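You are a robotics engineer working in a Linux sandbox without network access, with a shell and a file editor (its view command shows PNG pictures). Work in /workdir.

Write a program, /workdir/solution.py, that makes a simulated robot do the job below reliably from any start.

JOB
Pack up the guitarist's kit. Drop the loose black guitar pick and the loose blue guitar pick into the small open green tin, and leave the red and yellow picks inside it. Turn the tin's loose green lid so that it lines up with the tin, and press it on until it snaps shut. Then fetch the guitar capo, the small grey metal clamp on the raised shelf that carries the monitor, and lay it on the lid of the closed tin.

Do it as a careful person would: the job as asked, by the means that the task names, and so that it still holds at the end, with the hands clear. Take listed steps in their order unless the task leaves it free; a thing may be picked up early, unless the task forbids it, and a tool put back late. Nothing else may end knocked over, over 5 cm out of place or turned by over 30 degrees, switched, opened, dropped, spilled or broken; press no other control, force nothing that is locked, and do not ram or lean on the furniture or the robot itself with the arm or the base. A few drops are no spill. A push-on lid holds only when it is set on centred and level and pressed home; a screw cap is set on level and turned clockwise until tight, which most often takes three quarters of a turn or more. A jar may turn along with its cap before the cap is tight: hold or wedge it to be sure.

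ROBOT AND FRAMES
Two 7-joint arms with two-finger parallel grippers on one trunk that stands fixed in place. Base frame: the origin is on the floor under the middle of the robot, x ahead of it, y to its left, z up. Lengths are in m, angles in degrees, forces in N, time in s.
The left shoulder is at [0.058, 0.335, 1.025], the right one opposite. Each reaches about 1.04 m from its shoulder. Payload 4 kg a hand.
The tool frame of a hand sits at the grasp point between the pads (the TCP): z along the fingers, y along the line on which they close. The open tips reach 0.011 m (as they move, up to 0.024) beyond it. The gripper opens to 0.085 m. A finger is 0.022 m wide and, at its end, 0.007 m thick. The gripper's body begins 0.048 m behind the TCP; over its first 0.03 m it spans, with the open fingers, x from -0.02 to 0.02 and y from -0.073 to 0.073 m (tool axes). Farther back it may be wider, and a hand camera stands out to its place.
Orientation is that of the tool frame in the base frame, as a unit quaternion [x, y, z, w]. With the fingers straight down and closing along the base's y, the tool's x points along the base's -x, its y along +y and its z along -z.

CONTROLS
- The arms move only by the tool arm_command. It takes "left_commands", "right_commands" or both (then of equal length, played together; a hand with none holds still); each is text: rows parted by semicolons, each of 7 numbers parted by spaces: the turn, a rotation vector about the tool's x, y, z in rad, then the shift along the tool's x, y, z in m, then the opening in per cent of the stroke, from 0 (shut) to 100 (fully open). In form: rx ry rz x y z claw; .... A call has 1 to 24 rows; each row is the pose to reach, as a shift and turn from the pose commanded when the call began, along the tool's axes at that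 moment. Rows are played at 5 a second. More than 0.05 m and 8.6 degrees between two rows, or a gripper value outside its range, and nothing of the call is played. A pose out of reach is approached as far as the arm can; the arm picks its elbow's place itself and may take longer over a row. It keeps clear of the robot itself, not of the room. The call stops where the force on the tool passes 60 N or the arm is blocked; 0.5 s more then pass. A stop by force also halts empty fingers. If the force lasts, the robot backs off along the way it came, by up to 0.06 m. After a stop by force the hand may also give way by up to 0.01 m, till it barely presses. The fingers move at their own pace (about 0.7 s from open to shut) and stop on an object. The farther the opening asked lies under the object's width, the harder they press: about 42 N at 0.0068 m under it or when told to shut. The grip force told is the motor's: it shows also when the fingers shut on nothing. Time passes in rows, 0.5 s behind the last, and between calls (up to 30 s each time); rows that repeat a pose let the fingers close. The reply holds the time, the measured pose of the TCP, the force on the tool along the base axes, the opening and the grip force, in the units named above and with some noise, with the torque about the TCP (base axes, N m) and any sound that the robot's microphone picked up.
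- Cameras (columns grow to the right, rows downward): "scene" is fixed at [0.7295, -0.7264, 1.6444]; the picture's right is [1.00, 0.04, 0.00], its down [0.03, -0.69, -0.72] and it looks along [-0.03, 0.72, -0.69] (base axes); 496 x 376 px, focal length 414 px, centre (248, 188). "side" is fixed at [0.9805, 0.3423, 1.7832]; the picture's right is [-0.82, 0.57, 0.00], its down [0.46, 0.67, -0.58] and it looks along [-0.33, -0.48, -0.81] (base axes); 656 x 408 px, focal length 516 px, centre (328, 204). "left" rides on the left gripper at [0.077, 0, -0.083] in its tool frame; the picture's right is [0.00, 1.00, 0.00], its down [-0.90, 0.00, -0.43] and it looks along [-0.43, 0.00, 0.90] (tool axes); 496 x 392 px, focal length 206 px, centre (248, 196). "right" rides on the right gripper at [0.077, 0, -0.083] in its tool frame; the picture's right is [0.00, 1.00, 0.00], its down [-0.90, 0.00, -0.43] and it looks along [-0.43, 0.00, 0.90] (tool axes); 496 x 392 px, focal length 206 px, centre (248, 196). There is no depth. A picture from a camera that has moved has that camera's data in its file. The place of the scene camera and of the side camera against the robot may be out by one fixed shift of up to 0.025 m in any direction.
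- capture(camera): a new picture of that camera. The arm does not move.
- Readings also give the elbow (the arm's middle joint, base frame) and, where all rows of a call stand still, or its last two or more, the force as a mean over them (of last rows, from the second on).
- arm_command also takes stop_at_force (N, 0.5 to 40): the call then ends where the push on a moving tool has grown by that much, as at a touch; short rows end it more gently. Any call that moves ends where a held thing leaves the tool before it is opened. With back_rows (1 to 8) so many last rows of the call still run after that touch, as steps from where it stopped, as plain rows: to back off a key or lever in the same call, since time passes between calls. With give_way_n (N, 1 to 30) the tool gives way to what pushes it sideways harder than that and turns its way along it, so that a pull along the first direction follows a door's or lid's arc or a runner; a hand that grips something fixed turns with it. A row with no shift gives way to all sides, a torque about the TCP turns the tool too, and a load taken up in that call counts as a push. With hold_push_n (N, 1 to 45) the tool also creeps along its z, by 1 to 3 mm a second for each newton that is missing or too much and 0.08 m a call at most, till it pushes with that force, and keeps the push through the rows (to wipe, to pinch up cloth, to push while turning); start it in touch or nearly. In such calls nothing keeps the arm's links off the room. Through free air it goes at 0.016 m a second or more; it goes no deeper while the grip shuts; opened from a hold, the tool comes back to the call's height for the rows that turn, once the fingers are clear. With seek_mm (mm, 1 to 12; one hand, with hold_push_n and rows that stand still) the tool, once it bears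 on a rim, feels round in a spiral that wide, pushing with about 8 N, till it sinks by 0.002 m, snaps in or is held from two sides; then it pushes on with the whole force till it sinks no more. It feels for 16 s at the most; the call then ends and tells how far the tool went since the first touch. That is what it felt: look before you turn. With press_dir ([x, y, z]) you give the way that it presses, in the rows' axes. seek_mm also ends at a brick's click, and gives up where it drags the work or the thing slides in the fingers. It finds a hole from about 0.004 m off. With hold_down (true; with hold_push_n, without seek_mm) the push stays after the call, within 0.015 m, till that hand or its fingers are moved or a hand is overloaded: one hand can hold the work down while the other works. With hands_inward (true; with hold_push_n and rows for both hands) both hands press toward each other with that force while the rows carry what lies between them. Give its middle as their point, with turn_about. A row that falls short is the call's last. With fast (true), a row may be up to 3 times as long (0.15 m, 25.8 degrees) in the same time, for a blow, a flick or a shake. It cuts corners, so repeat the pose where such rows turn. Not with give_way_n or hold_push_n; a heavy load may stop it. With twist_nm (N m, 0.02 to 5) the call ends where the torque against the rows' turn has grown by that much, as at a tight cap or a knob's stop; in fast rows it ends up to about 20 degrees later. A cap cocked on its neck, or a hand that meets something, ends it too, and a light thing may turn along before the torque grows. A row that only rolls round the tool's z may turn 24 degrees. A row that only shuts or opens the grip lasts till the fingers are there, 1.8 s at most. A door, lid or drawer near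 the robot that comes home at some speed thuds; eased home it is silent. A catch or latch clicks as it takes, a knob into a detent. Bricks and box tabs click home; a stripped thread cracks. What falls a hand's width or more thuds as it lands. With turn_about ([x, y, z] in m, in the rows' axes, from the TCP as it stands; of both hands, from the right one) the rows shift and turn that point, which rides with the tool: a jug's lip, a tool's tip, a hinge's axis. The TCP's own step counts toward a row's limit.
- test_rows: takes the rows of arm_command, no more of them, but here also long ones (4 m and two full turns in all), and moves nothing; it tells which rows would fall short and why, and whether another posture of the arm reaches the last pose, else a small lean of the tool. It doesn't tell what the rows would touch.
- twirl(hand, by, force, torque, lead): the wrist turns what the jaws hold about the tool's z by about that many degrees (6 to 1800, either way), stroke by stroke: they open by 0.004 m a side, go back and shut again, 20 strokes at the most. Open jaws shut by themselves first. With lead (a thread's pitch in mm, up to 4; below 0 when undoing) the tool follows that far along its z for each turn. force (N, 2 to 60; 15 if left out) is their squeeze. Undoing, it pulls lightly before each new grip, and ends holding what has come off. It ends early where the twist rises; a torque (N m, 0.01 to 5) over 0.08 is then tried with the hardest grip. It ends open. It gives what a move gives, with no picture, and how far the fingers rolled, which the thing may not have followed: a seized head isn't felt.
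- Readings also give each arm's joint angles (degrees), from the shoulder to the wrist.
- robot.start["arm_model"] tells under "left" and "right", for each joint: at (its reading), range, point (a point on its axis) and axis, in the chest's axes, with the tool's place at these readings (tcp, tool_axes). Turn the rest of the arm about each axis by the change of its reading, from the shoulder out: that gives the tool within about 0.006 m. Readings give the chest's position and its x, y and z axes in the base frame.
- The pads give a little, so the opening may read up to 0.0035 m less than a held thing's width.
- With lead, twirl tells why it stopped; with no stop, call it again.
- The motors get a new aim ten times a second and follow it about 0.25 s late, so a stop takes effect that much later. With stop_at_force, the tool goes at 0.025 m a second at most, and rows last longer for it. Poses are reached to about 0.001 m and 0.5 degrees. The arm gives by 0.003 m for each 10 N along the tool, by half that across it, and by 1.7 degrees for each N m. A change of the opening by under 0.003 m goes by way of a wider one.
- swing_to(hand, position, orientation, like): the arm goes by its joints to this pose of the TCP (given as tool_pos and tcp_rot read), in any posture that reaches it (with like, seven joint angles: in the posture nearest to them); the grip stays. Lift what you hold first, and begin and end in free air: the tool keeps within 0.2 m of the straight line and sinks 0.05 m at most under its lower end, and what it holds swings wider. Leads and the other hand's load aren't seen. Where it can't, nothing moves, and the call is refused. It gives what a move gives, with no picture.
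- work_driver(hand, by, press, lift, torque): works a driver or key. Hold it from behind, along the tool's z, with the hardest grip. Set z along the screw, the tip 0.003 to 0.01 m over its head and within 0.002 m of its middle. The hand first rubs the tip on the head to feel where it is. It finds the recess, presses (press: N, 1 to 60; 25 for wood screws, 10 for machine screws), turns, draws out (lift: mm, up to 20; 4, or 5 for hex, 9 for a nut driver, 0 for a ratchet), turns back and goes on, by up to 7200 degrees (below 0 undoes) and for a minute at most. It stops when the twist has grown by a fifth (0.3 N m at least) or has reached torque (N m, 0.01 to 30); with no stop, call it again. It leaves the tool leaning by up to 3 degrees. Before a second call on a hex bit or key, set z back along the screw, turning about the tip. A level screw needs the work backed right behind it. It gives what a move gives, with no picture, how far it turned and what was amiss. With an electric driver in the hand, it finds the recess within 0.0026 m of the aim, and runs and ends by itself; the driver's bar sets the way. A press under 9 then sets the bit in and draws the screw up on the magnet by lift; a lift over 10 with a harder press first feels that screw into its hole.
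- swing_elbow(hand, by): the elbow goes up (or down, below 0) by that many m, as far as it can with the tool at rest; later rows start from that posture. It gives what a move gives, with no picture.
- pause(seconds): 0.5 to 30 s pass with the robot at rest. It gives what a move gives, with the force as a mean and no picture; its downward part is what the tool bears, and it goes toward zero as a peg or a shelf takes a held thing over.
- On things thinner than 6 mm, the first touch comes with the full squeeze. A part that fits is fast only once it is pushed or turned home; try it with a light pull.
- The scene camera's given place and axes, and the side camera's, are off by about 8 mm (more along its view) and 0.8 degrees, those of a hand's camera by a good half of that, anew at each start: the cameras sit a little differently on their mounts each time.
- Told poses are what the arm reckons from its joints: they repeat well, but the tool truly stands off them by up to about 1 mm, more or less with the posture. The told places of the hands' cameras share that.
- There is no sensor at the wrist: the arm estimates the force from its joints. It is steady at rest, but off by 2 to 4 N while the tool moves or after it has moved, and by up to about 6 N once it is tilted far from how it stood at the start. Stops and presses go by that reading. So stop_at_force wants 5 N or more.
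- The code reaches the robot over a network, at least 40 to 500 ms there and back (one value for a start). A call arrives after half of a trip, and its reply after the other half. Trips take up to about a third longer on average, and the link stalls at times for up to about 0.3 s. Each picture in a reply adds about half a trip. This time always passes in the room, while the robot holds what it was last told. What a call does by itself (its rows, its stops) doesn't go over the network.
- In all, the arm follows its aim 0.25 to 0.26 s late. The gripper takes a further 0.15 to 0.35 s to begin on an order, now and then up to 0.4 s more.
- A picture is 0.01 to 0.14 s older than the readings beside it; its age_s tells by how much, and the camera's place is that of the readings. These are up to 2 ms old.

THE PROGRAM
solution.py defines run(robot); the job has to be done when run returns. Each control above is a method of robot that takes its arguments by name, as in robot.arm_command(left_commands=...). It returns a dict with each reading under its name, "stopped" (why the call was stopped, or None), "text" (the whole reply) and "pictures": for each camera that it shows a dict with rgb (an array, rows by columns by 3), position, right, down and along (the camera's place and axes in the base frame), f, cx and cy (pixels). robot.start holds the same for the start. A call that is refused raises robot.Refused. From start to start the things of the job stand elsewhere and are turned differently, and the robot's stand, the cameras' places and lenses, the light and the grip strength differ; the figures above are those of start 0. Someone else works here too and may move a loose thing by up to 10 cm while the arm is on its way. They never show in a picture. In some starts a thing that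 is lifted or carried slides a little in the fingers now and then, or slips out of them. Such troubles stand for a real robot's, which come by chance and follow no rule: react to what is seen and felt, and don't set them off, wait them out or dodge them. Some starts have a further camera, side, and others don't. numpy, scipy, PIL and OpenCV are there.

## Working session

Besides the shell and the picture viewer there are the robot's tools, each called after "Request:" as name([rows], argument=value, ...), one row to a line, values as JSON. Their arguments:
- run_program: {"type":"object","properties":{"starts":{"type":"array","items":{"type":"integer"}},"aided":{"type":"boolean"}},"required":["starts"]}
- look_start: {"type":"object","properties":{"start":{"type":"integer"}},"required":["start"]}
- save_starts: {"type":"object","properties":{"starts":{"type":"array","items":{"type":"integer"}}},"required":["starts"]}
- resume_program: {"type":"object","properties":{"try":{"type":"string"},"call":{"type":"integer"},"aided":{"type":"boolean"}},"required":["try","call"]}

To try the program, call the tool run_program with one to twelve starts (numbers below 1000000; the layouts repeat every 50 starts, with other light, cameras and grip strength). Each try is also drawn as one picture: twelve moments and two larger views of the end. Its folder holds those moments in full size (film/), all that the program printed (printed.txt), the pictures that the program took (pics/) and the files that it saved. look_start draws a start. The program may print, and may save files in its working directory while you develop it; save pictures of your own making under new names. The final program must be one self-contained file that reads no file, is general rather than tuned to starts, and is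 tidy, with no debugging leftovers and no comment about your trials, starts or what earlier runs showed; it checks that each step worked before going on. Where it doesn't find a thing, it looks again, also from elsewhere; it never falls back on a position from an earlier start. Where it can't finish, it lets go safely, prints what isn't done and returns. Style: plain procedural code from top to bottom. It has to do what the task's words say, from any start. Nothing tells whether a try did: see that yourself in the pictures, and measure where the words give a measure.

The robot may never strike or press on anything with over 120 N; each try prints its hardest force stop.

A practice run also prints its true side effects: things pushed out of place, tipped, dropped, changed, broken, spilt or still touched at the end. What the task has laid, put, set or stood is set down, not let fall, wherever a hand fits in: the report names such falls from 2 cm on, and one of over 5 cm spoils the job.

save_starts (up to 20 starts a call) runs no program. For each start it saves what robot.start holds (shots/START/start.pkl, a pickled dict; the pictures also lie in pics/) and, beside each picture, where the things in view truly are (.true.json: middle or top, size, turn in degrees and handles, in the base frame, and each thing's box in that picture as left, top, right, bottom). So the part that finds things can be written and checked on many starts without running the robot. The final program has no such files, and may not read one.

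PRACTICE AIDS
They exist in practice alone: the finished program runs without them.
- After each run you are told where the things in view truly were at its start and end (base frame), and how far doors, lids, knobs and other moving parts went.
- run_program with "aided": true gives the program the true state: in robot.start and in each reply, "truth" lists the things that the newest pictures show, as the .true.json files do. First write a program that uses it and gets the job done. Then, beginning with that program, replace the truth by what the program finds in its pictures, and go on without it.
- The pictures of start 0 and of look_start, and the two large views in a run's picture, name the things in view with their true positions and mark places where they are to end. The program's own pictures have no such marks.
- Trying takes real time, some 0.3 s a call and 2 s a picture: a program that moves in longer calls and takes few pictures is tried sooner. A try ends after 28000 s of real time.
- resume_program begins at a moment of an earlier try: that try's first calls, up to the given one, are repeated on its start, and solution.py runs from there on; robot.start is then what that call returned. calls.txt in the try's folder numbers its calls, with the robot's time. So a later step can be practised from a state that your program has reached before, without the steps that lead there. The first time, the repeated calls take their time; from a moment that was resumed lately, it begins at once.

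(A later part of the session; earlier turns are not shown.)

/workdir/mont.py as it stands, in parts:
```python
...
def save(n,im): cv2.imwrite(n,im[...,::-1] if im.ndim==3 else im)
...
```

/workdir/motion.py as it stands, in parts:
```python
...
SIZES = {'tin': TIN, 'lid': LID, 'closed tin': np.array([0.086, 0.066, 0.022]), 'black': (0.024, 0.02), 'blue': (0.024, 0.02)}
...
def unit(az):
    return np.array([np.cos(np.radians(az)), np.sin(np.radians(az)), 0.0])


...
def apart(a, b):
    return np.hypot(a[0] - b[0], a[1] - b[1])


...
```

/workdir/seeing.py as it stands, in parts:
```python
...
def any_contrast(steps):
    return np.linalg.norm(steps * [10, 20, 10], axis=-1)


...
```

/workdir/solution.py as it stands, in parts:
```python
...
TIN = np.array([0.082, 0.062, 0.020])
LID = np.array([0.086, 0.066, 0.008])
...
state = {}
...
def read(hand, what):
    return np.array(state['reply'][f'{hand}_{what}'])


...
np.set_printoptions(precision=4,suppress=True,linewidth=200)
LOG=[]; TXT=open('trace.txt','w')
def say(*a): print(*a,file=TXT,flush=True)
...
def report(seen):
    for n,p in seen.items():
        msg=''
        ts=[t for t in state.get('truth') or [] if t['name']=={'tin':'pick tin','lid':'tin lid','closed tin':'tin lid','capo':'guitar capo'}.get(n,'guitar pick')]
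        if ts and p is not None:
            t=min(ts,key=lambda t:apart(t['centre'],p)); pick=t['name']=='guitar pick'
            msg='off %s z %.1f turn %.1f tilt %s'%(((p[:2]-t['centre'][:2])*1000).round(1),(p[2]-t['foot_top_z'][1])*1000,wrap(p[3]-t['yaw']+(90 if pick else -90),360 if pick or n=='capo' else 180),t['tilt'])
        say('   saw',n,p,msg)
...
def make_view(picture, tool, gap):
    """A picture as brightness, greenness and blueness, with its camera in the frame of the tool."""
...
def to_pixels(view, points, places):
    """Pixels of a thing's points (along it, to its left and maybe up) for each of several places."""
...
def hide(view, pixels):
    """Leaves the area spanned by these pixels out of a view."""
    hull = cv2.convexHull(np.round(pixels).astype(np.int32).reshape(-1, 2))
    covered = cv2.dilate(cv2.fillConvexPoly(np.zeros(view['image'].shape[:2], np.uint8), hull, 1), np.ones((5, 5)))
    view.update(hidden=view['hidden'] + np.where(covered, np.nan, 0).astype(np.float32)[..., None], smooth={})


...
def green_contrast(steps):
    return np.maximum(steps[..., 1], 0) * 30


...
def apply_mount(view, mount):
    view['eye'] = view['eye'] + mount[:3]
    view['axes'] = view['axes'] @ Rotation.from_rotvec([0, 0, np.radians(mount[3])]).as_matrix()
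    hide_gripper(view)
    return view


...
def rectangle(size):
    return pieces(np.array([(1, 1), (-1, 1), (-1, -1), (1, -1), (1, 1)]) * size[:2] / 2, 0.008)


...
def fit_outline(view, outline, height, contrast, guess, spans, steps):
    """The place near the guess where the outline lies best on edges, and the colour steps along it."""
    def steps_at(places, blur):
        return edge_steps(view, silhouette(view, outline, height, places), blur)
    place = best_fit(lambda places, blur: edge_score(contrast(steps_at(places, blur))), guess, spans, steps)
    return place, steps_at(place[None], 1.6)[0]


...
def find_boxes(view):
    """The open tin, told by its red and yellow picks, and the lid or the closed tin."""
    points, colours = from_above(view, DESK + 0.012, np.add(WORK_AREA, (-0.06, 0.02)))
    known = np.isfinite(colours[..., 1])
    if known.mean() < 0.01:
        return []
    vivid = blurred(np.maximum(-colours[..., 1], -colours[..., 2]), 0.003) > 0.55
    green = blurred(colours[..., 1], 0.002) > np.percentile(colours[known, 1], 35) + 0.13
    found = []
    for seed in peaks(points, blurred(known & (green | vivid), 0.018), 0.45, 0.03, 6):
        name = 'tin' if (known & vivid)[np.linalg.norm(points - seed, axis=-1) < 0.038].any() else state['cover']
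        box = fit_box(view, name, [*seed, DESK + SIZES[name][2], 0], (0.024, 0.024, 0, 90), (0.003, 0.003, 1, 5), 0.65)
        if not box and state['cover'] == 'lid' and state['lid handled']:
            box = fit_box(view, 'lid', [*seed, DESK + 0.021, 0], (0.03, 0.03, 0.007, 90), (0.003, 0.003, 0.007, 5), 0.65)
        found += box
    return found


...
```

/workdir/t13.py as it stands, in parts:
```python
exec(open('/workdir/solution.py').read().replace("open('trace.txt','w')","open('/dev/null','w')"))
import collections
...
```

Request:
run_program(starts=[50,54,88,56,57,58,59,60], aided=true)

```text
start 50: the program ran to its end; ended at 179 s after 97 calls; force stops 0; side effects: none; picture: runs/020_start50/film.png
truly, at the start (base frame, m): guitar pick middle [0.654, 0.041, 0.821], turned -76.0 degrees; pick tin middle [0.542, 0.092, 0.83], turned 4.0 degrees; guitar pick middle [0.542, 0.0, 0.821], turned -122.0 degrees; guitar capo middle [0.988, -0.308, 0.987], turned -93.0 degrees; tin lid middle [0.63, 0.2, 0.824], turned -90.0 degrees; guitar pick middle [0.542, 0.111, 0.825], turned 94.0 degrees; guitar pick middle [0.545, 0.075, 0.825], turned 94.0 degrees
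truly, at the end (base frame, m): guitar pick middle [0.548, 0.091, 0.826], turned -139.0 degrees; pick tin middle [0.55, 0.088, 0.83], turned 3.0 degrees; guitar pick middle [0.548, 0.09, 0.827], turned -138.0 degrees; guitar capo middle [0.551, 0.093, 0.852], turned -60.0 degrees; tin lid middle [0.55, 0.088, 0.838], turned -177.0 degrees; gel wrist rest middle [0.596, -0.61, 0.828]; pop filter middle [0.378, -0.865, 1.02], turned to -0.0 degrees (shut 0.0, open -60.0); keypad zero key middle [0.71, -0.472, 0.827], slid to -0.0 (shut 0.0, open 0.002); down arrow key middle [0.71, -0.421, 0.827], slid to -0.0 (shut 0.0, open 0.002); back arrow key middle [0.71, -0.403, 0.827], slid to -0.0 (shut 0.0, open 0.002); second ctrl key middle [0.71, -0.376, 0.827], slid to -0.0 (shut 0.0, open 0.002); keypad enter key middle [0.719, -0.517, 0.827], slid to -0.0 (shut 0.0, open 0.002); second fn key middle [0.71, -0.353, 0.827], slid to -0.0 (shut 0.0, open 0.002); up arrow key middle [0.728, -0.421, 0.827], slid to -0.0 (shut 0.0, open 0.002); menu key middle [0.71, -0.332, 0.827], slid to -0.0 (shut 0.0, open 0.002); second shift key middle [0.728, -0.364, 0.827], slid to -0.0 (shut 0.0, open 0.002)
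truly, parts that move: forward arrow key slides from 0 (shut) to 2 (open) mm: -0 at the start, -0 to -0 on the way, -0 at the end; keypad zero key slides from 0 (shut) to 2 (open) mm: -0 at the start, -0 to -0 on the way, -0 at the end; down arrow key slides from 0 (shut) to 2 (open) mm: -0 at the start, -0 to -0 on the way, -0 at the end; back arrow key slides from 0 (shut) to 2 (open) mm: -0 at the start, -0 to -0 on the way, -0 at the end; keypad dot key slides from 0 (shut) to 2 (open) mm: -0 at the start, -0 to -0 on the way, -0 at the end; second ctrl key slides from 0 (shut) to 2 (open) mm: -0 at the start, -0 to -0 on the way, -0 at the end; pop filter turns from 0 (shut) to -60 (open) degrees: -0 at the start, -0 to -0 on the way, -0 at the end; second fn key slides from 0 (shut) to 2 (open) mm: -0 at the start, -0 to -0 on the way, -0 at the end
Done.

start 54: the program ran to its end; ended at 253 s after 120 calls; force stops 0; side effects: none; picture: runs/020_start54/film.png
truly, at the start (base frame, m): guitar pick middle [0.593, -0.007, 0.821], turned 127.0 degrees; pick tin middle [0.766, 0.043, 0.83], turned 180.0 degrees; guitar pick middle [0.581, 0.055, 0.821], turned -40.0 degrees; guitar capo middle [0.988, -0.258, 0.987], turned -93.0 degrees; tin lid middle [0.63, 0.25, 0.824], turned -90.0 degrees
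truly, at the end (base frame, m): guitar pick middle [0.766, 0.043, 0.826], turned 159.0 degrees; pick tin middle [0.766, 0.043, 0.83], turned 180.0 degrees; guitar pick middle [0.766, 0.042, 0.827], turned -22.0 degrees; guitar capo middle [0.988, -0.258, 0.987], turned -93.0 degrees; tin lid middle [0.63, 0.25, 0.824], turned -90.0 degrees; gel wrist rest middle [0.596, -0.56, 0.828]; pop filter middle [0.378, -0.815, 1.02], turned to -0.0 degrees (shut 0.0, open -60.0); keypad zero key middle [0.71, -0.422, 0.827], slid to -0.0 (shut 0.0, open 0.002); keypad enter key middle [0.719, -0.467, 0.827], slid to -0.0 (shut 0.0, open 0.002); back arrow key middle [0.71, -0.353, 0.827], slid to -0.0 (shut 0.0, open 0.002); second ctrl key middle [0.71, -0.326, 0.827], slid to -0.0 (shut 0.0, open 0.002); second fn key middle [0.71, -0.303, 0.827], slid to -0.0 (shut 0.0, open 0.002); instant print middle [0.825, 0.522, 0.981], turned -86.0 degrees; menu key middle [0.71, -0.282, 0.827], slid to -0.0 (shut 0.0, open 0.002)
truly, parts that move: pop filter turns from 0 (shut) to -60 (open) degrees: -0 at the start, -0 to -0 on the way, -0 at the end; keypad dot key slides from 0 (shut) to 2 (open) mm: -0 at the start, -0 to -0 on the way, -0 at the end; keypad zero key slides from 0 (shut) to 2 (open) mm: -0 at the start, -0 to -0 on the way, -0 at the end; forward arrow key slides from 0 (shut) to 2 (open) mm: -0 at the start, -0 to -0 on the way, -0 at the end; down arrow key slides from 0 (shut) to 2 (open) mm: -0 at the start, -0 to -0 on the way, -0 at the end; keypad enter key slides from 0 (shut) to 2 (open) mm: -0 at the start, -0 to -0 on the way, -0 at the end; back arrow key slides from 0 (shut) to 2 (open) mm: -0 at the start, -0 to -0 on the way, -0 at the end;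 keypad three key slides from 0 (shut) to 2 (open) mm: -0 at the start, -0 to -0 on the way, -0 at the end
Not done: black pick into the tin, lid pressed on, capo on the lid

start 88: the program ran to its end; ended at 226 s after 117 calls; force stops 0; side effects: none; picture: runs/020_start88/film.png
truly, at the start (base frame, m): guitar pick middle [0.646, -0.024, 0.821], turned 84.0 degrees; pick tin middle [0.809, -0.03, 0.83], turned -176.0 degrees; guitar pick middle [0.869, 0.281, 0.821], turned 162.0 degrees; guitar capo middle [0.988, -0.308, 0.987], turned -93.0 degrees; tin lid middle [0.63, 0.2, 0.824], turned -90.0 degrees
truly, at the end (base frame, m): guitar pick middle [0.796, -0.031, 0.826], turned 167.0 degrees; pick tin middle [0.796, -0.031, 0.83], turned -162.0 degrees; guitar pick middle [0.793, -0.032, 0.827], turned 168.0 degrees; guitar capo middle [0.8, -0.026, 0.853], turned -69.0 degrees; tin lid middle [0.796, -0.031, 0.839], turned -162.0 degrees; gel wrist rest middle [0.596, -0.61, 0.828]; keypad zero key middle [0.71, -0.472, 0.827], slid to -0.0 (shut 0.0, open 0.002); pop filter middle [0.378, -0.865, 1.02], turned to -0.0 degrees (shut 0.0, open -60.0); back arrow key middle [0.71, -0.403, 0.827], slid to -0.0 (shut 0.0, open 0.002); second ctrl key middle [0.71, -0.376, 0.827], slid to -0.0 (shut 0.0, open 0.002); keypad enter key middle [0.719, -0.517, 0.827], slid to -0.0 (shut 0.0, open 0.002); second fn key middle [0.71, -0.353, 0.827], slid to -0.0 (shut 0.0, open 0.002); menu key middle [0.71, -0.332, 0.827], slid to -0.0 (shut 0.0, open 0.002); second shift key middle [0.728, -0.364, 0.827], slid to -0.0 (shut 0.0, open 0.002); second alt key middle [0.71, -0.309, 0.827], slid to -0.0 (shut 0.0, open 0.002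); instant print middle [0.825, 0.472, 0.981], turned -86.0 degrees
truly, parts that move: forward arrow key slides from 0 (shut) to 2 (open) mm: -0 at the start, -0 to -0 on the way, -0 at the end; keypad zero key slides from 0 (shut) to 2 (open) mm: -0 at the start, -0 to -0 on the way, -0 at the end; down arrow key slides from 0 (shut) to 2 (open) mm: -0 at the start, -0 to -0 on the way, -0 at the end; back arrow key slides from 0 (shut) to 2 (open) mm: -0 at the start, -0 to -0 on the way, -0 at the end; keypad dot key slides from 0 (shut) to 2 (open) mm: -0 at the start, -0 to -0 on the way, -0 at the end; second ctrl key slides from 0 (shut) to 2 (open) mm: -0 at the start, -0 to -0 on the way, -0 at the end; second fn key slides from 0 (shut) to 2 (open) mm: -0 at the start, -0 to -0 on the way, -0 at the end; pop filter turns from 0 (shut) to -60 (open) degrees: -0 at the start, -0 to -0 on the way, -0 at the end
Done.

start 56: the program ran to its end; ended at 203 s after 100 calls; force stops 0; side effects: none; picture: runs/020_start56/film.png
truly, at the start (base frame, m): guitar pick middle [0.646, -0.012, 0.821], turned -169.0 degrees; pick tin middle [0.684, 0.073, 0.83], turned -24.0 degrees; guitar pick middle [0.756, 0.315, 0.821], turned -25.0 degrees; guitar capo middle [0.988, -0.308, 0.987], turned -93.0 degrees; tin lid middle [0.63, 0.2, 0.824], turned -90.0 degrees
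truly, at the end (base frame, m): guitar pick middle [0.692, 0.074, 0.826], turned -148.0 degrees; pick tin middle [0.692, 0.075, 0.83], turned -25.0 degrees; guitar pick middle [0.691, 0.076, 0.827], turned -23.0 degrees; guitar capo middle [0.694, 0.078, 0.853], turned -69.0 degrees; tin lid middle [0.692, 0.075, 0.839], turned -25.0 degrees; gel wrist rest middle [0.596, -0.61, 0.828]; pop filter middle [0.378, -0.865, 1.02], turned to -0.0 degrees (shut 0.0, open -60.0); keypad zero key middle [0.71, -0.472, 0.827], slid to -0.0 (shut 0.0, open 0.002); forward arrow key middle [0.71, -0.44, 0.827], slid to -0.0 (shut 0.0, open 0.002); down arrow key middle [0.71, -0.421, 0.827], slid to -0.0 (shut 0.0, open 0.002); back arrow key middle [0.71, -0.403, 0.827], slid to -0.0 (shut 0.0, open 0.002); second ctrl key middle [0.71, -0.376, 0.827], slid to -0.0 (shut 0.0, open 0.002); keypad enter key middle [0.719, -0.517, 0.827], slid to -0.0 (shut 0.0, open 0.002); second fn key middle [0.71, -0.353, 0.827], slid to -0.0 (shut 0.0, open 0.002); up arrow key middle [0.728, -0.421, 0.827], slid to -0.0 (shut 0.0, open 0.002); menu key middle [0.71, -0.332, 0.827], slid to -0.0 (shut 0.0, open 0.002)
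truly, parts that move: forward arrow key slides from 0 (shut) to 2 (open) mm: -0 at the start, -0 to -0 on the way, -0 at the end; keypad zero key slides from 0 (shut) to 2 (open) mm: -0 at the start, -0 to -0 on the way, -0 at the end; down arrow key slides from 0 (shut) to 2 (open) mm: -0 at the start, -0 to -0 on the way, -0 at the end; back arrow key slides from 0 (shut) to 2 (open) mm: -0 at the start, -0 to -0 on the way, -0 at the end; second ctrl key slides from 0 (shut) to 2 (open) mm: -0 at the start, -0 to -0 on the way, -0 at the end; pop filter turns from 0 (shut) to -60 (open) degrees: -0 at the start, -0 to -0 on the way, -0 at the end; second fn key slides from 0 (shut) to 2 (open) mm: -0 at the start, -0 to -0 on the way, -0 at the end; keypad enter key slides from 0 (shut) to 2 (open) mm: -0 at the start, -0 to -0 on the way, -0 at the end
Done.

start 57: the program ran to its end; ended at 179 s after 102 calls; force stops 0; side effects: none; picture: runs/020_start57/film.png
truly, at the start (base frame, m): guitar pick middle [0.763, 0.049, 0.821], turned -61.0 degrees; pick tin middle [0.663, 0.051, 0.83], turned 29.0 degrees; guitar pick middle [0.514, 0.121, 0.821], turned -16.0 degrees; guitar capo middle [0.988, -0.258, 0.987], turned -93.0 degrees; tin lid middle [0.63, 0.25, 0.824], turned -90.0 degrees
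truly, at the end (base frame, m): guitar pick middle [0.673, 0.051, 0.826], turned -25.0 degrees; pick tin middle [0.674, 0.051, 0.83], turned 30.0 degrees; guitar pick middle [0.674, 0.051, 0.827], turned -25.0 degrees; guitar capo middle [0.676, 0.054, 0.853], turned -59.0 degrees; tin lid middle [0.674, 0.051, 0.839], turned -150.0 degrees; gel wrist rest middle [0.596, -0.56, 0.828]; pop filter middle [0.378, -0.815, 1.02], turned to -0.0 degrees (shut 0.0, open -60.0); keypad dot key middle [0.71, -0.449, 0.827], slid to -0.0 (shut 0.0, open 0.002); keypad zero key middle [0.71, -0.422, 0.827], slid to -0.0 (shut 0.0, open 0.002); forward arrow key middle [0.71, -0.39, 0.827], slid to -0.0 (shut 0.0, open 0.002); keypad enter key middle [0.719, -0.467, 0.827], slid to -0.0 (shut 0.0, open 0.002); down arrow key middle [0.71, -0.371, 0.827], slid to -0.0 (shut 0.0, open 0.002); back arrow key middle [0.71, -0.353, 0.827], slid to -0.0 (shut 0.0, open 0.002); keypad three key middle [0.728, -0.449, 0.827], slid to -0.0 (shut 0.0, open 0.002); keypad two key middle [0.728, -0.431, 0.827], slid to -0.0 (shut 0.0, open 0.002); keypad one key middle [0.728, -0.412, 0.827], slid to -0.0 (shut 0.0, open 0.002)
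truly, parts that move: pop filter turns from 0 (shut) to -60 (open) degrees: -0 at the start, -0 to -0 on the way, -0 at the end; keypad dot key slides from 0 (shut) to 2 (open) mm: -0 at the start, -0 to -0 on the way, -0 at the end; keypad zero key slides from 0 (shut) to 2 (open) mm: -0 at the start, -0 to -0 on the way, -0 at the end; forward arrow key slides from 0 (shut) to 2 (open) mm: -0 at the start, -0 to -0 on the way, -0 at the end; down arrow key slides from 0 (shut) to 2 (open) mm: -0 at the start, -0 to -0 on the way, -0 at the end; keypad enter key slides from 0 (shut) to 2 (open) mm: -0 at the start, -0 to -0 on the way, -0 at the end; back arrow key slides from 0 (shut) to 2 (open) mm: -0 at the start, -0 to -0 on the way, -0 at the end; keypad three key slides from 0 (shut) to 2 (open) mm: -0 at the start, -0 to -0 on the way, -0 at the end
Done.

start 58: the program ran to its end; ended at 163 s after 95 calls; force stops 0; side effects: none; picture: runs/020_start58/film.png
truly, at the start (base frame, m): guitar pick middle [0.548, -0.042, 0.821], turned 72.0 degrees; pick tin middle [0.698, 0.0, 0.83], turned 103.0 degrees; guitar pick middle [0.6, -0.051, 0.821], turned -59.0 degrees; guitar capo middle [0.988, -0.358, 0.987], turned -93.0 degrees; tin lid middle [0.63, 0.15, 0.824], turned -90.0 degrees; ctrl key middle [0.71, -0.178, 0.827], slid to -0.0 (shut 0.0, open 0.002); fn key middle [0.71, -0.204, 0.827], slid to -0.0 (shut 0.0, open 0.002); alt key middle [0.71, -0.227, 0.827], slid to -0.0 (shut 0.0, open 0.002); shift key middle [0.728, -0.185, 0.827], slid to -0.0 (shut 0.0, open 0.002); space key middle [0.71, -0.293, 0.827], slid to -0.0 (shut 0.0, open 0.002)
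truly, at the end (base frame, m): guitar pick middle [0.704, -0.004, 0.825], turned 27.0 degrees; pick tin middle [0.704, -0.005, 0.83], turned 102.0 degrees; guitar pick middle [0.704, -0.004, 0.826], turned -29.0 degrees; guitar capo middle [0.706, 0.001, 0.853], turned -49.0 degrees; tin lid middle [0.704, -0.005, 0.839], turned -78.0 degrees; gel wrist rest middle [0.596, -0.66, 0.828]; keypad zero key middle [0.71, -0.522, 0.827], slid to -0.0 (shut 0.0, open 0.002); second alt key middle [0.71, -0.359, 0.827], slid to -0.0 (shut 0.0, open 0.002); second shift key middle [0.728, -0.414, 0.827], slid to -0.0 (shut 0.0, open 0.002); keypad enter key middle [0.719, -0.567, 0.827], slid to -0.0 (shut 0.0, open 0.002); dot key middle [0.728, -0.361, 0.827], slid to -0.0 (shut 0.0, open 0.002); instant print middle [0.825, 0.422, 0.981], turned -86.0 degrees; comma key middle [0.728, -0.343, 0.827], slid to -0.0 (shut 0.0, open 0.002); enter key middle [0.746, -0.419, 0.827], slid to -0.0 (shut 0.0, open 0.002); space key middle [0.71, -0.293, 0.827], slid to -0.0 (shut 0.0, open 0.002); letter m key middle [0.728, -0.325, 0.827], slid to -0.0 (shut 0.0, open 0.002)
truly, parts that move: ctrl key slides from 0 (shut) to 2 (open) mm: -0 at the start, -0 to -0 on the way, -0 at the end; fn key slides from 0 (shut) to 2 (open) mm: -0 at the start, -0 to -0 on the way, -0 at the end; alt key slides from 0 (shut) to 2 (open) mm: -0 at the start, -0 to -0 on the way, -0 at the end; shift key slides from 0 (shut) to 2 (open) mm: -0 at the start, -0 to -0 on the way, -0 at the end; space key slides from 0 (shut) to 2 (open) mm: -0 at the start, -0 to -0 on the way, -0 at the end; back arrow key slides from 0 (shut) to 2 (open) mm: -0 at the start, -0 to -0 on the way, -0 at the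 end; second ctrl key slides from 0 (shut) to 2 (open) mm: -0 at the start, -0 to -0 on the way, -0 at the end; second fn key slides from 0 (shut) to 2 (open) mm: -0 at the start, -0 to -0 on the way, -0 at the end
Done.

start 59: the program ran to its end; ended at 156 s after 87 calls; force stops 0; side effects: none; picture: runs/020_start59/film.png
truly, at the start (base frame, m): guitar pick middle [0.638, -0.051, 0.821], turned -27.0 degrees; pick tin middle [0.551, 0.043, 0.83], turned 19.0 degrees; guitar pick middle [0.621, 0.06, 0.821], turned 97.0 degrees; guitar capo middle [0.988, -0.358, 0.987], turned -93.0 degrees; tin lid middle [0.63, 0.15, 0.824], turned -90.0 degrees; guitar pick middle [0.547, 0.061, 0.825], turned 109.0 degrees; guitar pick middle [0.558, 0.027, 0.825], turned 109.0 degrees
truly, at the end (base frame, m): guitar pick middle [0.562, 0.042, 0.826], turned -30.0 degrees; pick tin middle [0.563, 0.043, 0.83], turned 21.0 degrees; guitar pick middle [0.563, 0.042, 0.827], turned 151.0 degrees; guitar capo middle [0.566, 0.048, 0.853], turned -63.0 degrees; tin lid middle [0.563, 0.043, 0.839], turned -159.0 degrees; gel wrist rest middle [0.596, -0.66, 0.828]; back arrow key middle [0.71, -0.453, 0.827], slid to -0.0 (shut 0.0, open 0.002); down arrow key middle [0.71, -0.471, 0.827], slid to -0.0 (shut 0.0, open 0.002); second ctrl key middle [0.71, -0.426, 0.827], slid to -0.0 (shut 0.0, open 0.002); second fn key middle [0.71, -0.403, 0.827], slid to -0.0 (shut 0.0, open 0.002); keypad zero key middle [0.71, -0.522, 0.827], slid to -0.0 (shut 0.0, open 0.002); menu key middle [0.71, -0.382, 0.827], slid to -0.0 (shut 0.0, open 0.002); second alt key middle [0.71, -0.359, 0.827], slid to -0.0 (shut 0.0, open 0.002); up arrow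 key middle [0.728, -0.471, 0.827], slid to -0.0 (shut 0.0, open 0.002); second shift key middle [0.728, -0.414, 0.827], slid to -0.0 (shut 0.0, open 0.002); keypad enter key middle [0.719, -0.567, 0.827], slid to -0.0 (shut 0.0, open 0.002)
truly, parts that move: back arrow key slides from 0 (shut) to 2 (open) mm: -0 at the start, -0 to -0 on the way, -0 at the end; down arrow key slides from 0 (shut) to 2 (open) mm: -0 at the start, -0 to -0 on the way, -0 at the end; second ctrl key slides from 0 (shut) to 2 (open) mm: -0 at the start, -0 to -0 on the way, -0 at the end; second fn key slides from 0 (shut) to 2 (open) mm: -0 at the start, -0 to -0 on the way, -0 at the end; menu key slides from 0 (shut) to 2 (open) mm: -0 at the start, -0 to -0 on the way, -0 at the end; keypad zero key slides from 0 (shut) to 2 (open) mm: -0 at the start, -0 to -0 on the way, -0 at the end; second alt key slides from 0 (shut) to 2 (open) mm: -0 at the start, -0 to -0 on the way, -0 at the end; up arrow key slides from 0 (shut) to 2 (open) mm: -0 at the start, -0 to -0 on the way, -0 at the end
Done.

start 60: the program ran to its end; ended at 215 s after 100 calls; force stops 0; side effects: none; picture: runs/020_start60/film.png
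truly, at the start (base frame, m): guitar pick middle [0.813, -0.067, 0.821], turned 39.0 degrees; pick tin middle [0.557, 0.021, 0.83], turned 97.0 degrees; guitar pick middle [0.774, -0.011, 0.821], turned -168.0 degrees; guitar capo middle [0.988, -0.308, 0.987], turned -93.0 degrees; tin lid middle [0.63, 0.2, 0.824], turned -90.0 degrees; guitar pick middle [0.538, 0.02, 0.825], turned -173.0 degrees; guitar pick middle [0.574, 0.025, 0.825], turned -173.0 degrees; alt key middle [0.71, -0.177, 0.827], slid to -0.0 (shut 0.0, open 0.002); fn key middle [0.71, -0.154, 0.827], slid to -0.0 (shut 0.0, open 0.002); ctrl key middle [0.71, -0.128, 0.827], slid to -0.0 (shut 0.0, open 0.002); space key middle [0.71, -0.243, 0.827], slid to -0.0 (shut 0.0, open 0.002); letter x key middle [0.728, -0.183, 0.827], slid to -0.0 (shut 0.0, open 0.002); letter z key middle [0.728, -0.165, 0.827], slid to -0.0 (shut 0.0, open 0.002); letter c key middle [0.728, -0.202, 0.827], slid to -0.0 (shut 0.0, open 0.002); letter v key middle [0.728, -0.22, 0.827], slid to -0.0 (shut 0.0, open 0.002)
truly, at the end (base frame, m): guitar pick middle [0.557, 0.022, 0.826], turned 35.0 degrees; pick tin middle [0.557, 0.022, 0.83], turned 98.0 degrees; guitar pick middle [0.556, 0.022, 0.827], turned -143.0 degrees; guitar capo middle [0.988, -0.308, 0.987], turned -93.0 degrees; tin lid middle [0.528, 0.008, 0.841], turned -83.0 degrees; gel wrist rest middle [0.596, -0.61, 0.828]; keypad zero key middle [0.71, -0.472, 0.827], slid to -0.0 (shut 0.0, open 0.002); pop filter middle [0.378, -0.865, 1.02], turned to -0.0 degrees (shut 0.0, open -60.0); forward arrow key middle [0.71, -0.44, 0.827], slid to -0.0 (shut 0.0, open 0.002); down arrow key middle [0.71, -0.421, 0.827], slid to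 -0.0 (shut 0.0, open 0.002); back arrow key middle [0.71, -0.403, 0.827], slid to -0.0 (shut 0.0, open 0.002); second ctrl key middle [0.71, -0.376, 0.827], slid to -0.0 (shut 0.0, open 0.002); keypad enter key middle [0.719, -0.517, 0.827], slid to -0.0 (shut 0.0, open 0.002); second fn key middle [0.71, -0.353, 0.827], slid to -0.0 (shut 0.0, open 0.002); keypad one key middle [0.728, -0.462, 0.827], slid to -0.0 (shut 0.0, open 0.002); up arrow key middle [0.728, -0.421, 0.827], slid to -0.0 (shut 0.0, open 0.002)
truly, parts that move: alt key slides from 0 (shut) to 2 (open) mm: -0 at the start, -0 to -0 on the way, -0 at the end; fn key slides from 0 (shut) to 2 (open) mm: -0 at the start, -0 to -0 on the way, -0 at the end; ctrl key slides from 0 (shut) to 2 (open) mm: -0 at the start, -0 to -0 on the way, -0 at the end; space key slides from 0 (shut) to 2 (open) mm: -0 at the start, -0 to -0 on the way, -0 at the end; letter x key slides from 0 (shut) to 2 (open) mm: -0 at the start, -0 to -0 on the way, -0 at the end; letter z key slides from 0 (shut) to 2 (open) mm: -0 at the start, -0 to -0 on the way, -0 at the end; letter c key slides from 0 (shut) to 2 (open) mm: -0 at the start, -0 to -0 on the way, -0 at the end; letter v key slides from 0 (shut) to 2 (open) mm: -0 at the start, -0 to -0 on the way, -0 at the end
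Not done: lid pressed on, capo on the lid
```

```bash
cd /workdir; ./sm.py '020*'; grep -A200 -m1 '^LID' runs/020_start60/trace.txt | cut -c1-150 | head -40; echo;  grep -B4 -A9 -m1 'CARRIED' runs/020_start54/trace.txt | cut -c1-150; grep INTIN runs/020_start54/trace.txt | head -12
```

```text
020_start50 t=179 looks 21 pbla+ c+ pblu+ c+ L snap+ Sh C laid+ | Done.
020_start54 t=253 looks 37 pbla- pbla+ c+ S:black S:black pblu+ c+ | Not done: black pick into the tin, lid pressed on, capo on the lid
020_start56 t=202 looks 21 pbla+ c+ pblu+ c- pblu+ c+ L snap+ Sh C laid+ | Done.
020_start57 t=179 looks 22 pbla- pbla+ c+ pblu- pblu+ c+ L snap+ Sh C C laid+ | Done.
020_start58 t=163 looks 20 pbla+ c+ pblu- pblu+ c+ L snap+ Sh C laid+ | Done.
020_start59 t=156 looks 19 pbla+ c+ pblu+ c+ L snap+ Sh C laid+ | Done.
020_start60 t=214 looks 26 pbla- pbla+ c+ pblu+ c+ L S:tin | Not done: lid pressed on, capo on the lid
020_start88 t=226 looks 23 pbla- pbla- pbla+ c+ pblu+ c+ L0 N L snap+ Sh C laid+ | Done.
LID ('left', np.float64(0.15625), np.float64(7.5), 12)
  r t=113 [0.5579 0.023  0.9   ] 36 23 err [-0.6 -0.1 -0.8] F [0.8, -0.1, -1.3] g 0.0708 0.1   
  r t=116 [ 0.4  -0.46  1.1 ] 0 15 err [-0.6 -0.6  0.3] F [0.5, -0.1, -0.6] g 0.0708 0.0   
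  l t=120 [0.63   0.1996 0.89  ] 0 12 err [-0.7 -0.9  0.4] F [1.7, -0.6, -1.1] g 0.0853 0.1   
  l t=122 [0.63   0.1996 0.8749] 0 12 err [-0.2 -0.7  0.9] F [1.4, 0.0, -1.5] g 0.0853 0.1   
LOOK 13 left inspect
   saw lid [0.631  0.1999 0.828  0.    ] off [ 1.  -0.1] z 1.0 turn 0.0 tilt 0
  l t=125 [0.6305 0.2006 0.8549] 0 12 err [ 0.1 -1.   0.3] F [1.7, -0.5, -1.8] g 0.0783 0.0   {'stop_at_force': 8}
  l t=127 [0.6305 0.2006 0.8399] 0 12 err [-0.5 -1.6  0. ] F [2.3, -1.0, -1.2] g 0.0783 0.1   {'stop_at_force': 5}
  l t=129 [0.6305 0.2006 0.8399] 0 12 err [ 0.1 -1.1  0.4] F [1.2, -0.3, -1.1] g 0.0659 31.6   
  l t=131 [0.6305 0.2006 0.8739] 0 12 err [-0.1 -0.9  0.5] F [0.8, -0.9, -0.8] g 0.0659 30.9   
  l t=134 [0.5016 0.0158 0.8739] 8 12 err [-1.1 -1.   0.1] F [1.8, -0.8, -1.3] g 0.0659 31.7   
LOOK 14 left bring_lid
   saw lid [0.5003 0.0145 0.8614 7.6875] off [ 0.3 -0.5] z -0.6 turn -0.3 tilt 0
  l t=137 [0.53   0.01   0.8739] 8 12 err [-0.9 -1.   0.2] F [1.5, 1.1, -1.9] g 0.0659 31.9   
  l t=140 [0.53 0.01 0.82] 8 12 err [-0.9 -1.  39.9] F [1.6, -1.4, 1.2] g 0.0659 31.7 TOUCH  {'stop_at_force': 5}
  l t=141 [0.5291 0.009  0.8599] 7 12 err [0. 0. 0.] F [2.3, -0.8, -0.5] g 0.0819 0.0   
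  l t=142 [0.5291 0.009  0.89  ] 7 12 err [-0.3 -0.1 -0.2] F [1.3, 0.2, -0.7] g 0.0819 0.2   
SEARCH tin
  l t=145 [0.52  0.12  0.955] -30 20 err [-0.4  0.4 -0.2] F [0.9, -0.2, -1.1] g 0.0853 0.0   
LOOK 15 left lookouts
  l t=149 [0.68  0.12  0.955] -15 35 err [ 0.6  0.4 -0.7] F [2.3, 0.8, -0.3] g 0.0853 0.1   
LOOK 16 left lookouts
  l t=152 [0.4  0.46 1.1 ] 0 15 err [-1.2 -0.1  0.4] F [0.9, -0.4, -0.9] g 0.0853 0.1   
  r t=156 [ 0.58  -0.03   0.955] 0 25 err [-3.2  0.4 -0.8] F [0.0, 0.0, -0.7] g 0.0853 0.0   
LOOK 17 right lookouts
   saw lid [0.5297 0.0084 0.8445 6.5625] off [1.7 0.4] z -9.5 turn -0.4 tilt 9
  r t=160 [ 0.68  -0.03   0.955] -0 30 err [-2.5  0.6 -1.2] F [0.0, -1.2, -1.2] g 0.0853 0.1   
LOOK 18 right lookouts
  r t=166 [ 0.4  -0.46  1.1 ] 0 15 err [0.5 0.4 0.2] F [1.2, 1.0, -1.0] g 0.0853 0.2   
  l t=169 [0.68  0.25  0.955] -0 30 err [ 0.3  0.2 -0.7] F [2.6, 0.1, -0.5] g 0.0853 0.1   
LOOK 19 left lookouts
  l t=171 [0.58  0.27  0.955] 0 25 err [ 0.1  0.6 -0.6] F [3.0, 0.1, -0.2] g 0.0853 0.0   
LOOK 20 left lookouts
  l t=176 [0.4  0.46 1.1 ] 0 15 err [-0.5  0.5  0.3] F [1.7, -0.2, -1.9] g 0.0853 0.2   
  r t=180 [ 0.47  -0.03   0.955] 0 25 err [-2.3 -0.7  0.3] F [0.3, 0.0, -0.8] g 0.0853 0.0   
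LOOK 21 right lookouts
  r t=186 [ 0.4  -0.46  1.1 ] 0 15 err [0.1 0.5 0.7] F [0.1, -0.7, -1.1] g 0.0853 0.1   
  l t=189 [0.47  0.27  0.955] -0 25 err [-0.7  0.  -0.1] F [2.6, -0.5, -0.4] g 0.0853 0.0   
LOOK 22 left lookouts

LOOK 8 left bring_to_tin
   saw tin [  0.7657   0.0422   0.84   -90.4688] off [-0.3 -0.8] z 0.0 turn -0.5 tilt 0
  l t=73 [0.769  0.0408 0.878 ] -22 17 err [ 0.  -0.2 -0.3] F [0.3, 0.7, 0.1] g 0.0248 6.1   
  l t=75 [0.769  0.0408 0.857 ] -22 17 err [-0.5 -0.2 -0.5] F [0.0, -0.3, -0.6] g 0.0248 6.1   {'stop_at_force': 5}
CARRIED black True
  l t=77 [0.769  0.0408 0.857 ] -22 17 err [-0.4 -0.2 -0.3] F [1.3, -0.3, -1.0] g 0.0313 0.0   
  l t=78 [0.769  0.0408 0.895 ] -22 17 err [-0.4  0.7 -1.3] F [0.9, 0.2, -0.5] g 0.0313 0.0   
  l t=79 [0.769  0.0408 0.895 ] -22 17 err [-0.1  0.2 -0.4] F [-0.7, 0.5, -0.2] g 0.0701 0.0   
LOOK 9 left stow_pick
   saw tin [ 0.7659  0.0425  0.84   89.375 ] off [-0.1 -0.5] z 0.0 turn -0.6 tilt 0
   saw black [ 0.7268 -0.0973  0.8212 65.75  ] off [ -37.2 -121.3] z -3.8 turn -114.2 tilt 0
  l t=83 [ 0.7272 -0.0975  0.89  ] -24 23 err [0.1 0.7 0.5] F [1.4, 2.0, 0.5] g 0.0499 0.0   
  l t=84 [ 0.7272 -0.0975  0.8756] -24 23 err [0.1 0.1 1. ] F [0.6, 1.0, -0.6] g 0.0499 0.0   
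LOOK 10 left pinch
INTIN [(0.58, 'blue'), (0.71, 'blue')]
```

```bash
cd /workdir; cat data.py | head -30; cat mont.py | head -40; cat > dbg.py <<'E'
exec(open('/workdir/solution.py').read().replace("open('trace.txt','w')","open('/dev/null','w')"))
from PIL import Image
import glob
state.update(cover='lid',places={},keyboard=[],loose=[]); state['lid handled']=False
def load(run): return pickle.load(open(glob.glob('/workdir/runs/%s/log.pkl'%run)[0],'rb'))
def view_of(e): return apply_mount(make_view(e['pic'],e['pose'],e['gap']),e['mount']) if e['mount'] is not None else make_view(e['pic'],e['pose'],e['gap'])
def tplace(e,name):
    return [np.array([*t['centre'][:2],t['foot_top_z'][1],t['yaw']-90]) for t in e['truth'] if t['name']==name]
def draw(e,v,items,k=2):
    im=cv2.resize(e['pic']['rgb'],None,fx=k,fy=k,interpolation=cv2.INTER_CUBIC).copy()
    for outline,place,col in items:
        for a,b in to_pixels(v,outline,np.array(place)[None])[0]: cv2.line(im,tuple(((a+.5)*k).astype(int)),tuple(((b+.5)*k).astype(int)),col,1)
    return im
E
python3 - <<'E'
exec(open('/workdir/dbg.py').read())
e=load('020_start60')[14]; v=view_of(e)
lid=np.array([0.5003,0.0145,0.8614,7.6875]); hide(v,to_pixels(v,rectangle(LID),lid[None]))
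g=e['places']['tin']
p,st=fit_outline(v,rectangle(TIN),TIN[2],green_contrast,g,(0.01,0.01,0,6),(0.002,0.002,0.003,2))
print(g,p,tplace(e,'pick tin')); print(green_contrast(st).round(1))
Image.fromarray(draw(e,v,[(rectangle(TIN),p,(255,0,255))])).save('v/a.png')
E
```

```text
import pickle,glob
def logs(pat):
    return {f.split('/')[1]:pickle.load(open(f,'rb')) for f in sorted(glob.glob(f'runs/{pat}/log.pkl'))}
import pickle,sys,numpy as np,cv2
def load(s): return pickle.load(open(f'/workdir/shots/{s}/start.pkl','rb'))
def tile(ims,cols,size=None):
    if size is None: size=(max(i.shape[1] for i in ims),max(i.shape[0] for i in ims))
    out=[]
    for im in ims:
        c=np.zeros((size[1],size[0],3),np.uint8); 
        if im.ndim==2: im=np.dstack([im]*3)
        c[:im.shape[0],:im.shape[1]]=im[:size[1],:size[0]]; out.append(c)
    while len(out)%cols: out.append(np.zeros_like(out[0]))
    return np.vstack([np.hstack(out[i:i+cols]) for i in range(0,len(out),cols)])
def save(n,im): cv2.imwrite(n,im[...,::-1] if im.ndim==3 else im)
import json,glob
def pic(run,name):
    f=sorted(glob.glob(f'/workdir/runs/{run}/pics/{name}*.png'))[0]
    j=json.load(open(f[:-4]+'.json'))
    p={k:(np.array(v) if isinstance(v,list) else v) for k,v in j.items()}
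    p['rgb']=cv2.imread(f)[...,::-1].copy(); return p
def proj(p,X):
    d=np.asarray(X)-p['position']; z=d@p['along']
    return np.stack([p['cx']+p['f']*(d@p['right'])/z,p['cy']+p['f']*(d@p['down'])/z],-1)
def top(p,c,half,res,z):
    # image: up=+x, left=+y
    n=int(2*half/res); a=(np.arange(n)-n/2+.5)*res
    X=np.stack(np.broadcast_arrays(c[0]-a[:,None],c[1]-a[None,:],z),-1)
    uv=(proj(p,X)-0.5).astype(np.float32)
    return cv2.remap(p['rgb'],uv[...,0],uv[...,1],cv2.INTER_CUBIC)
def gam(im,g=0.6): return (255*(im/255.)**g).astype(np.uint8)
def grid(im,step):
    im=im.copy(); n=im.shape[0]
    for k in range(-20,21):
        for j in range(-20,21):
            x,y=int(n/2+k*step),int(n/2+j*step)
            cv2.circle(im,(x,y),2 if k==0 or j==0 else 1,(255,0,0),-1)
    return im
[0.5568 0.023  0.84   7.5   ] [0.5535 0.0212 0.84   7.75  ] [array([0.557, 0.022, 0.84 , 8.   ])]
[3.4 1.9 0.  1.5 3.4 3.3 nan nan nan nan nan nan nan nan nan nan nan nan nan nan nan nan 4.2 5.  3.5 1.8 3.1 3.4 0.  0.  0.5 3.8 8.2 4.7 0.  0. ]
```

View /workdir/v/a.png

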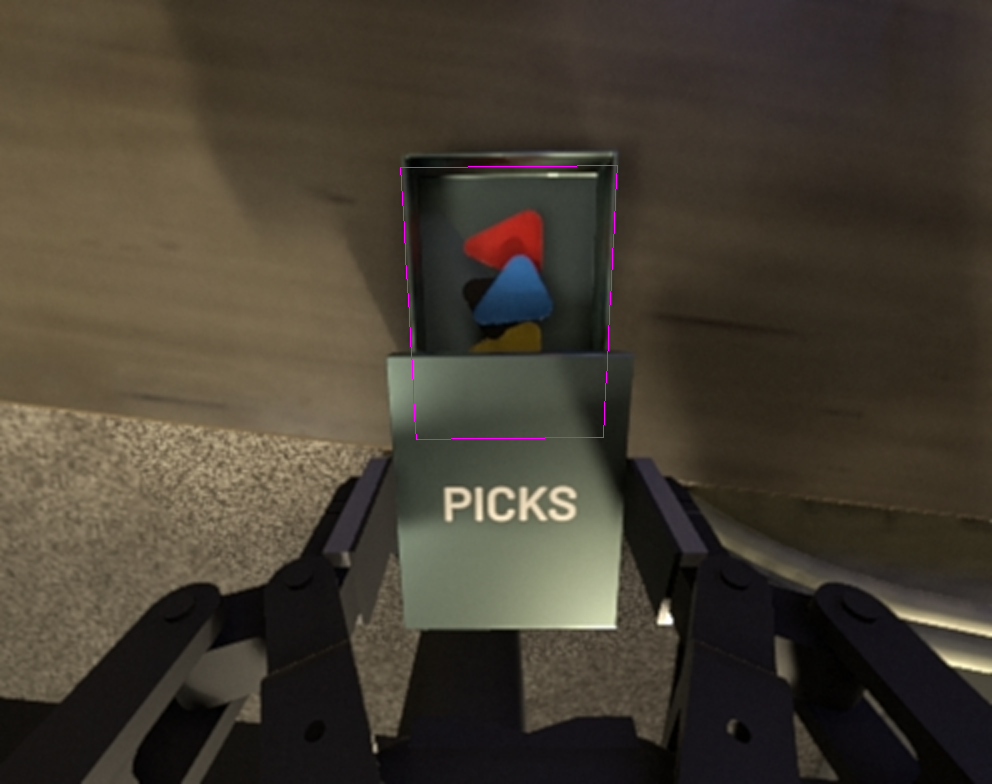

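```bash
cd /workdir; cat > t14.py <<'E'
exec(open('/workdir/dbg.py').read())
import sys
rng=np.random.default_rng(0)
C={'green':green_contrast,'mix3':lambda s:green_contrast(s)+any_contrast(s)/3,'mix2':lambda s:green_contrast(s)+any_contrast(s)/2,'any':any_contrast}
R={k:{} for k in C}; F={k:[] for k in C}
for f in sorted(glob.glob('runs/01[78]*/log.pkl')+glob.glob('runs/02*/log.pkl')):
    for i,e in enumerate(pickle.load(open(f,'rb'))):
        if e['tag'] not in('bring_to_tin','bring_lid','bring_capo') or not e['truth']: continue
        name='closed tin' if e['tag']=='bring_capo' else 'tin'
        t=tplace(e,'pick tin' if name=='tin' else 'tin lid')
        if not t or name not in e['places'] or apart(t[0],e['places'][name])>0.01 or t[0][2]>0.845: continue
        v=view_of(e); g=e['places'][name]
        if e['tag']=='bring_lid':
            l=tplace(e,'tin lid')[0]
            if apart(l,t[0])<0.02: continue
            hide(v,to_pixels(v,rectangle(LID),l[None]))
        offs=[np.array([*(rng.uniform(.02,.06)*unit(rng.uniform(0,360))),rng.uniform(-15,15)]) for _ in range(4)]
        for k,c in C.items():
            def fit(g):
                p,st=fit_outline(v,rectangle(SIZES[name]),SIZES[name][2],c,g,(0.01,0.01,0,6),(0.002,0.002,0.003,2))
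                seen=np.isfinite(st[:,1]).mean(); return p,seen,(c(st)>1.3).mean()/max(seen,.01)
            p,seen,q=fit(g); R[k].setdefault(e['tag'],[]).append((apart(p,t[0])*1000,seen,q))
            for o in offs:
                p,seen,q=fit(g+o)
                if seen>.35 and apart(p,t[0])>.008: F[k].append(q)
for k in C:
    for tag,r in R[k].items():
        r=np.array(r); print(k,tag,len(r),'err top',np.sort(r[:,0])[-3:].round(1),'seen min %.2f'%r[:,1].min(),'q low',np.sort(r[:,2])[:3].round(2))
    print(k,'false q top',np.sort(F[k])[-6:].round(2),len(F[k]))
E
python3 t14.py
```

```text
green bring_to_tin 32 err top [3.  3.1 3.2] seen min 0.42 q low [0.87 0.88 0.88]
green bring_lid 16 err top [2.5 3.  3.6] seen min 0.56 q low [0.7  0.89 0.92]
green bring_capo 12 err top [3.5 4.  4.8] seen min 1.00 q low [0.71 0.74 0.82]
green false q top [0.73 0.75 0.75 0.75 0.76 0.78] 201
mix3 bring_to_tin 32 err top [3.1 3.2 3.3] seen min 0.44 q low [0.88 0.88 1.  ]
mix3 bring_lid 16 err top [2.2 2.8 3. ] seen min 0.61 q low [0.86 0.92 1.  ]
mix3 bring_capo 12 err top [3.7 4.  4.8] seen min 1.00 q low [0.92 0.92 0.95]
mix3 false q top [0.78 0.82 0.88 0.89 0.92 0.92] 208
mix2 bring_to_tin 32 err top [3.1 3.2 3.3] seen min 0.44 q low [0.88 0.88 1.  ]
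mix2 bring_lid 16 err top [2.2 3.  3.1] seen min 0.61 q low [0.91 1.   1.  ]
mix2 bring_capo 12 err top [3.7 4.  4.7] seen min 1.00 q low [0.92 0.92 0.95]
mix2 false q top [0.88 0.88 0.89 0.92 0.94 1.  ] 208
any bring_to_tin 32 err top [2.6 3.1 3.4] seen min 0.44 q low [0.82 0.83 0.83]
any bring_lid 16 err top [2.1 2.5 5.7] seen min 0.56 q low [0.8  0.85 0.97]
any bring_capo 12 err top [4.1 4.7 8.1] seen min 1.00 q low [0.74 0.76 0.89]
any false q top [0.82 0.83 0.96 0.96 1.   1.  ] 213
```

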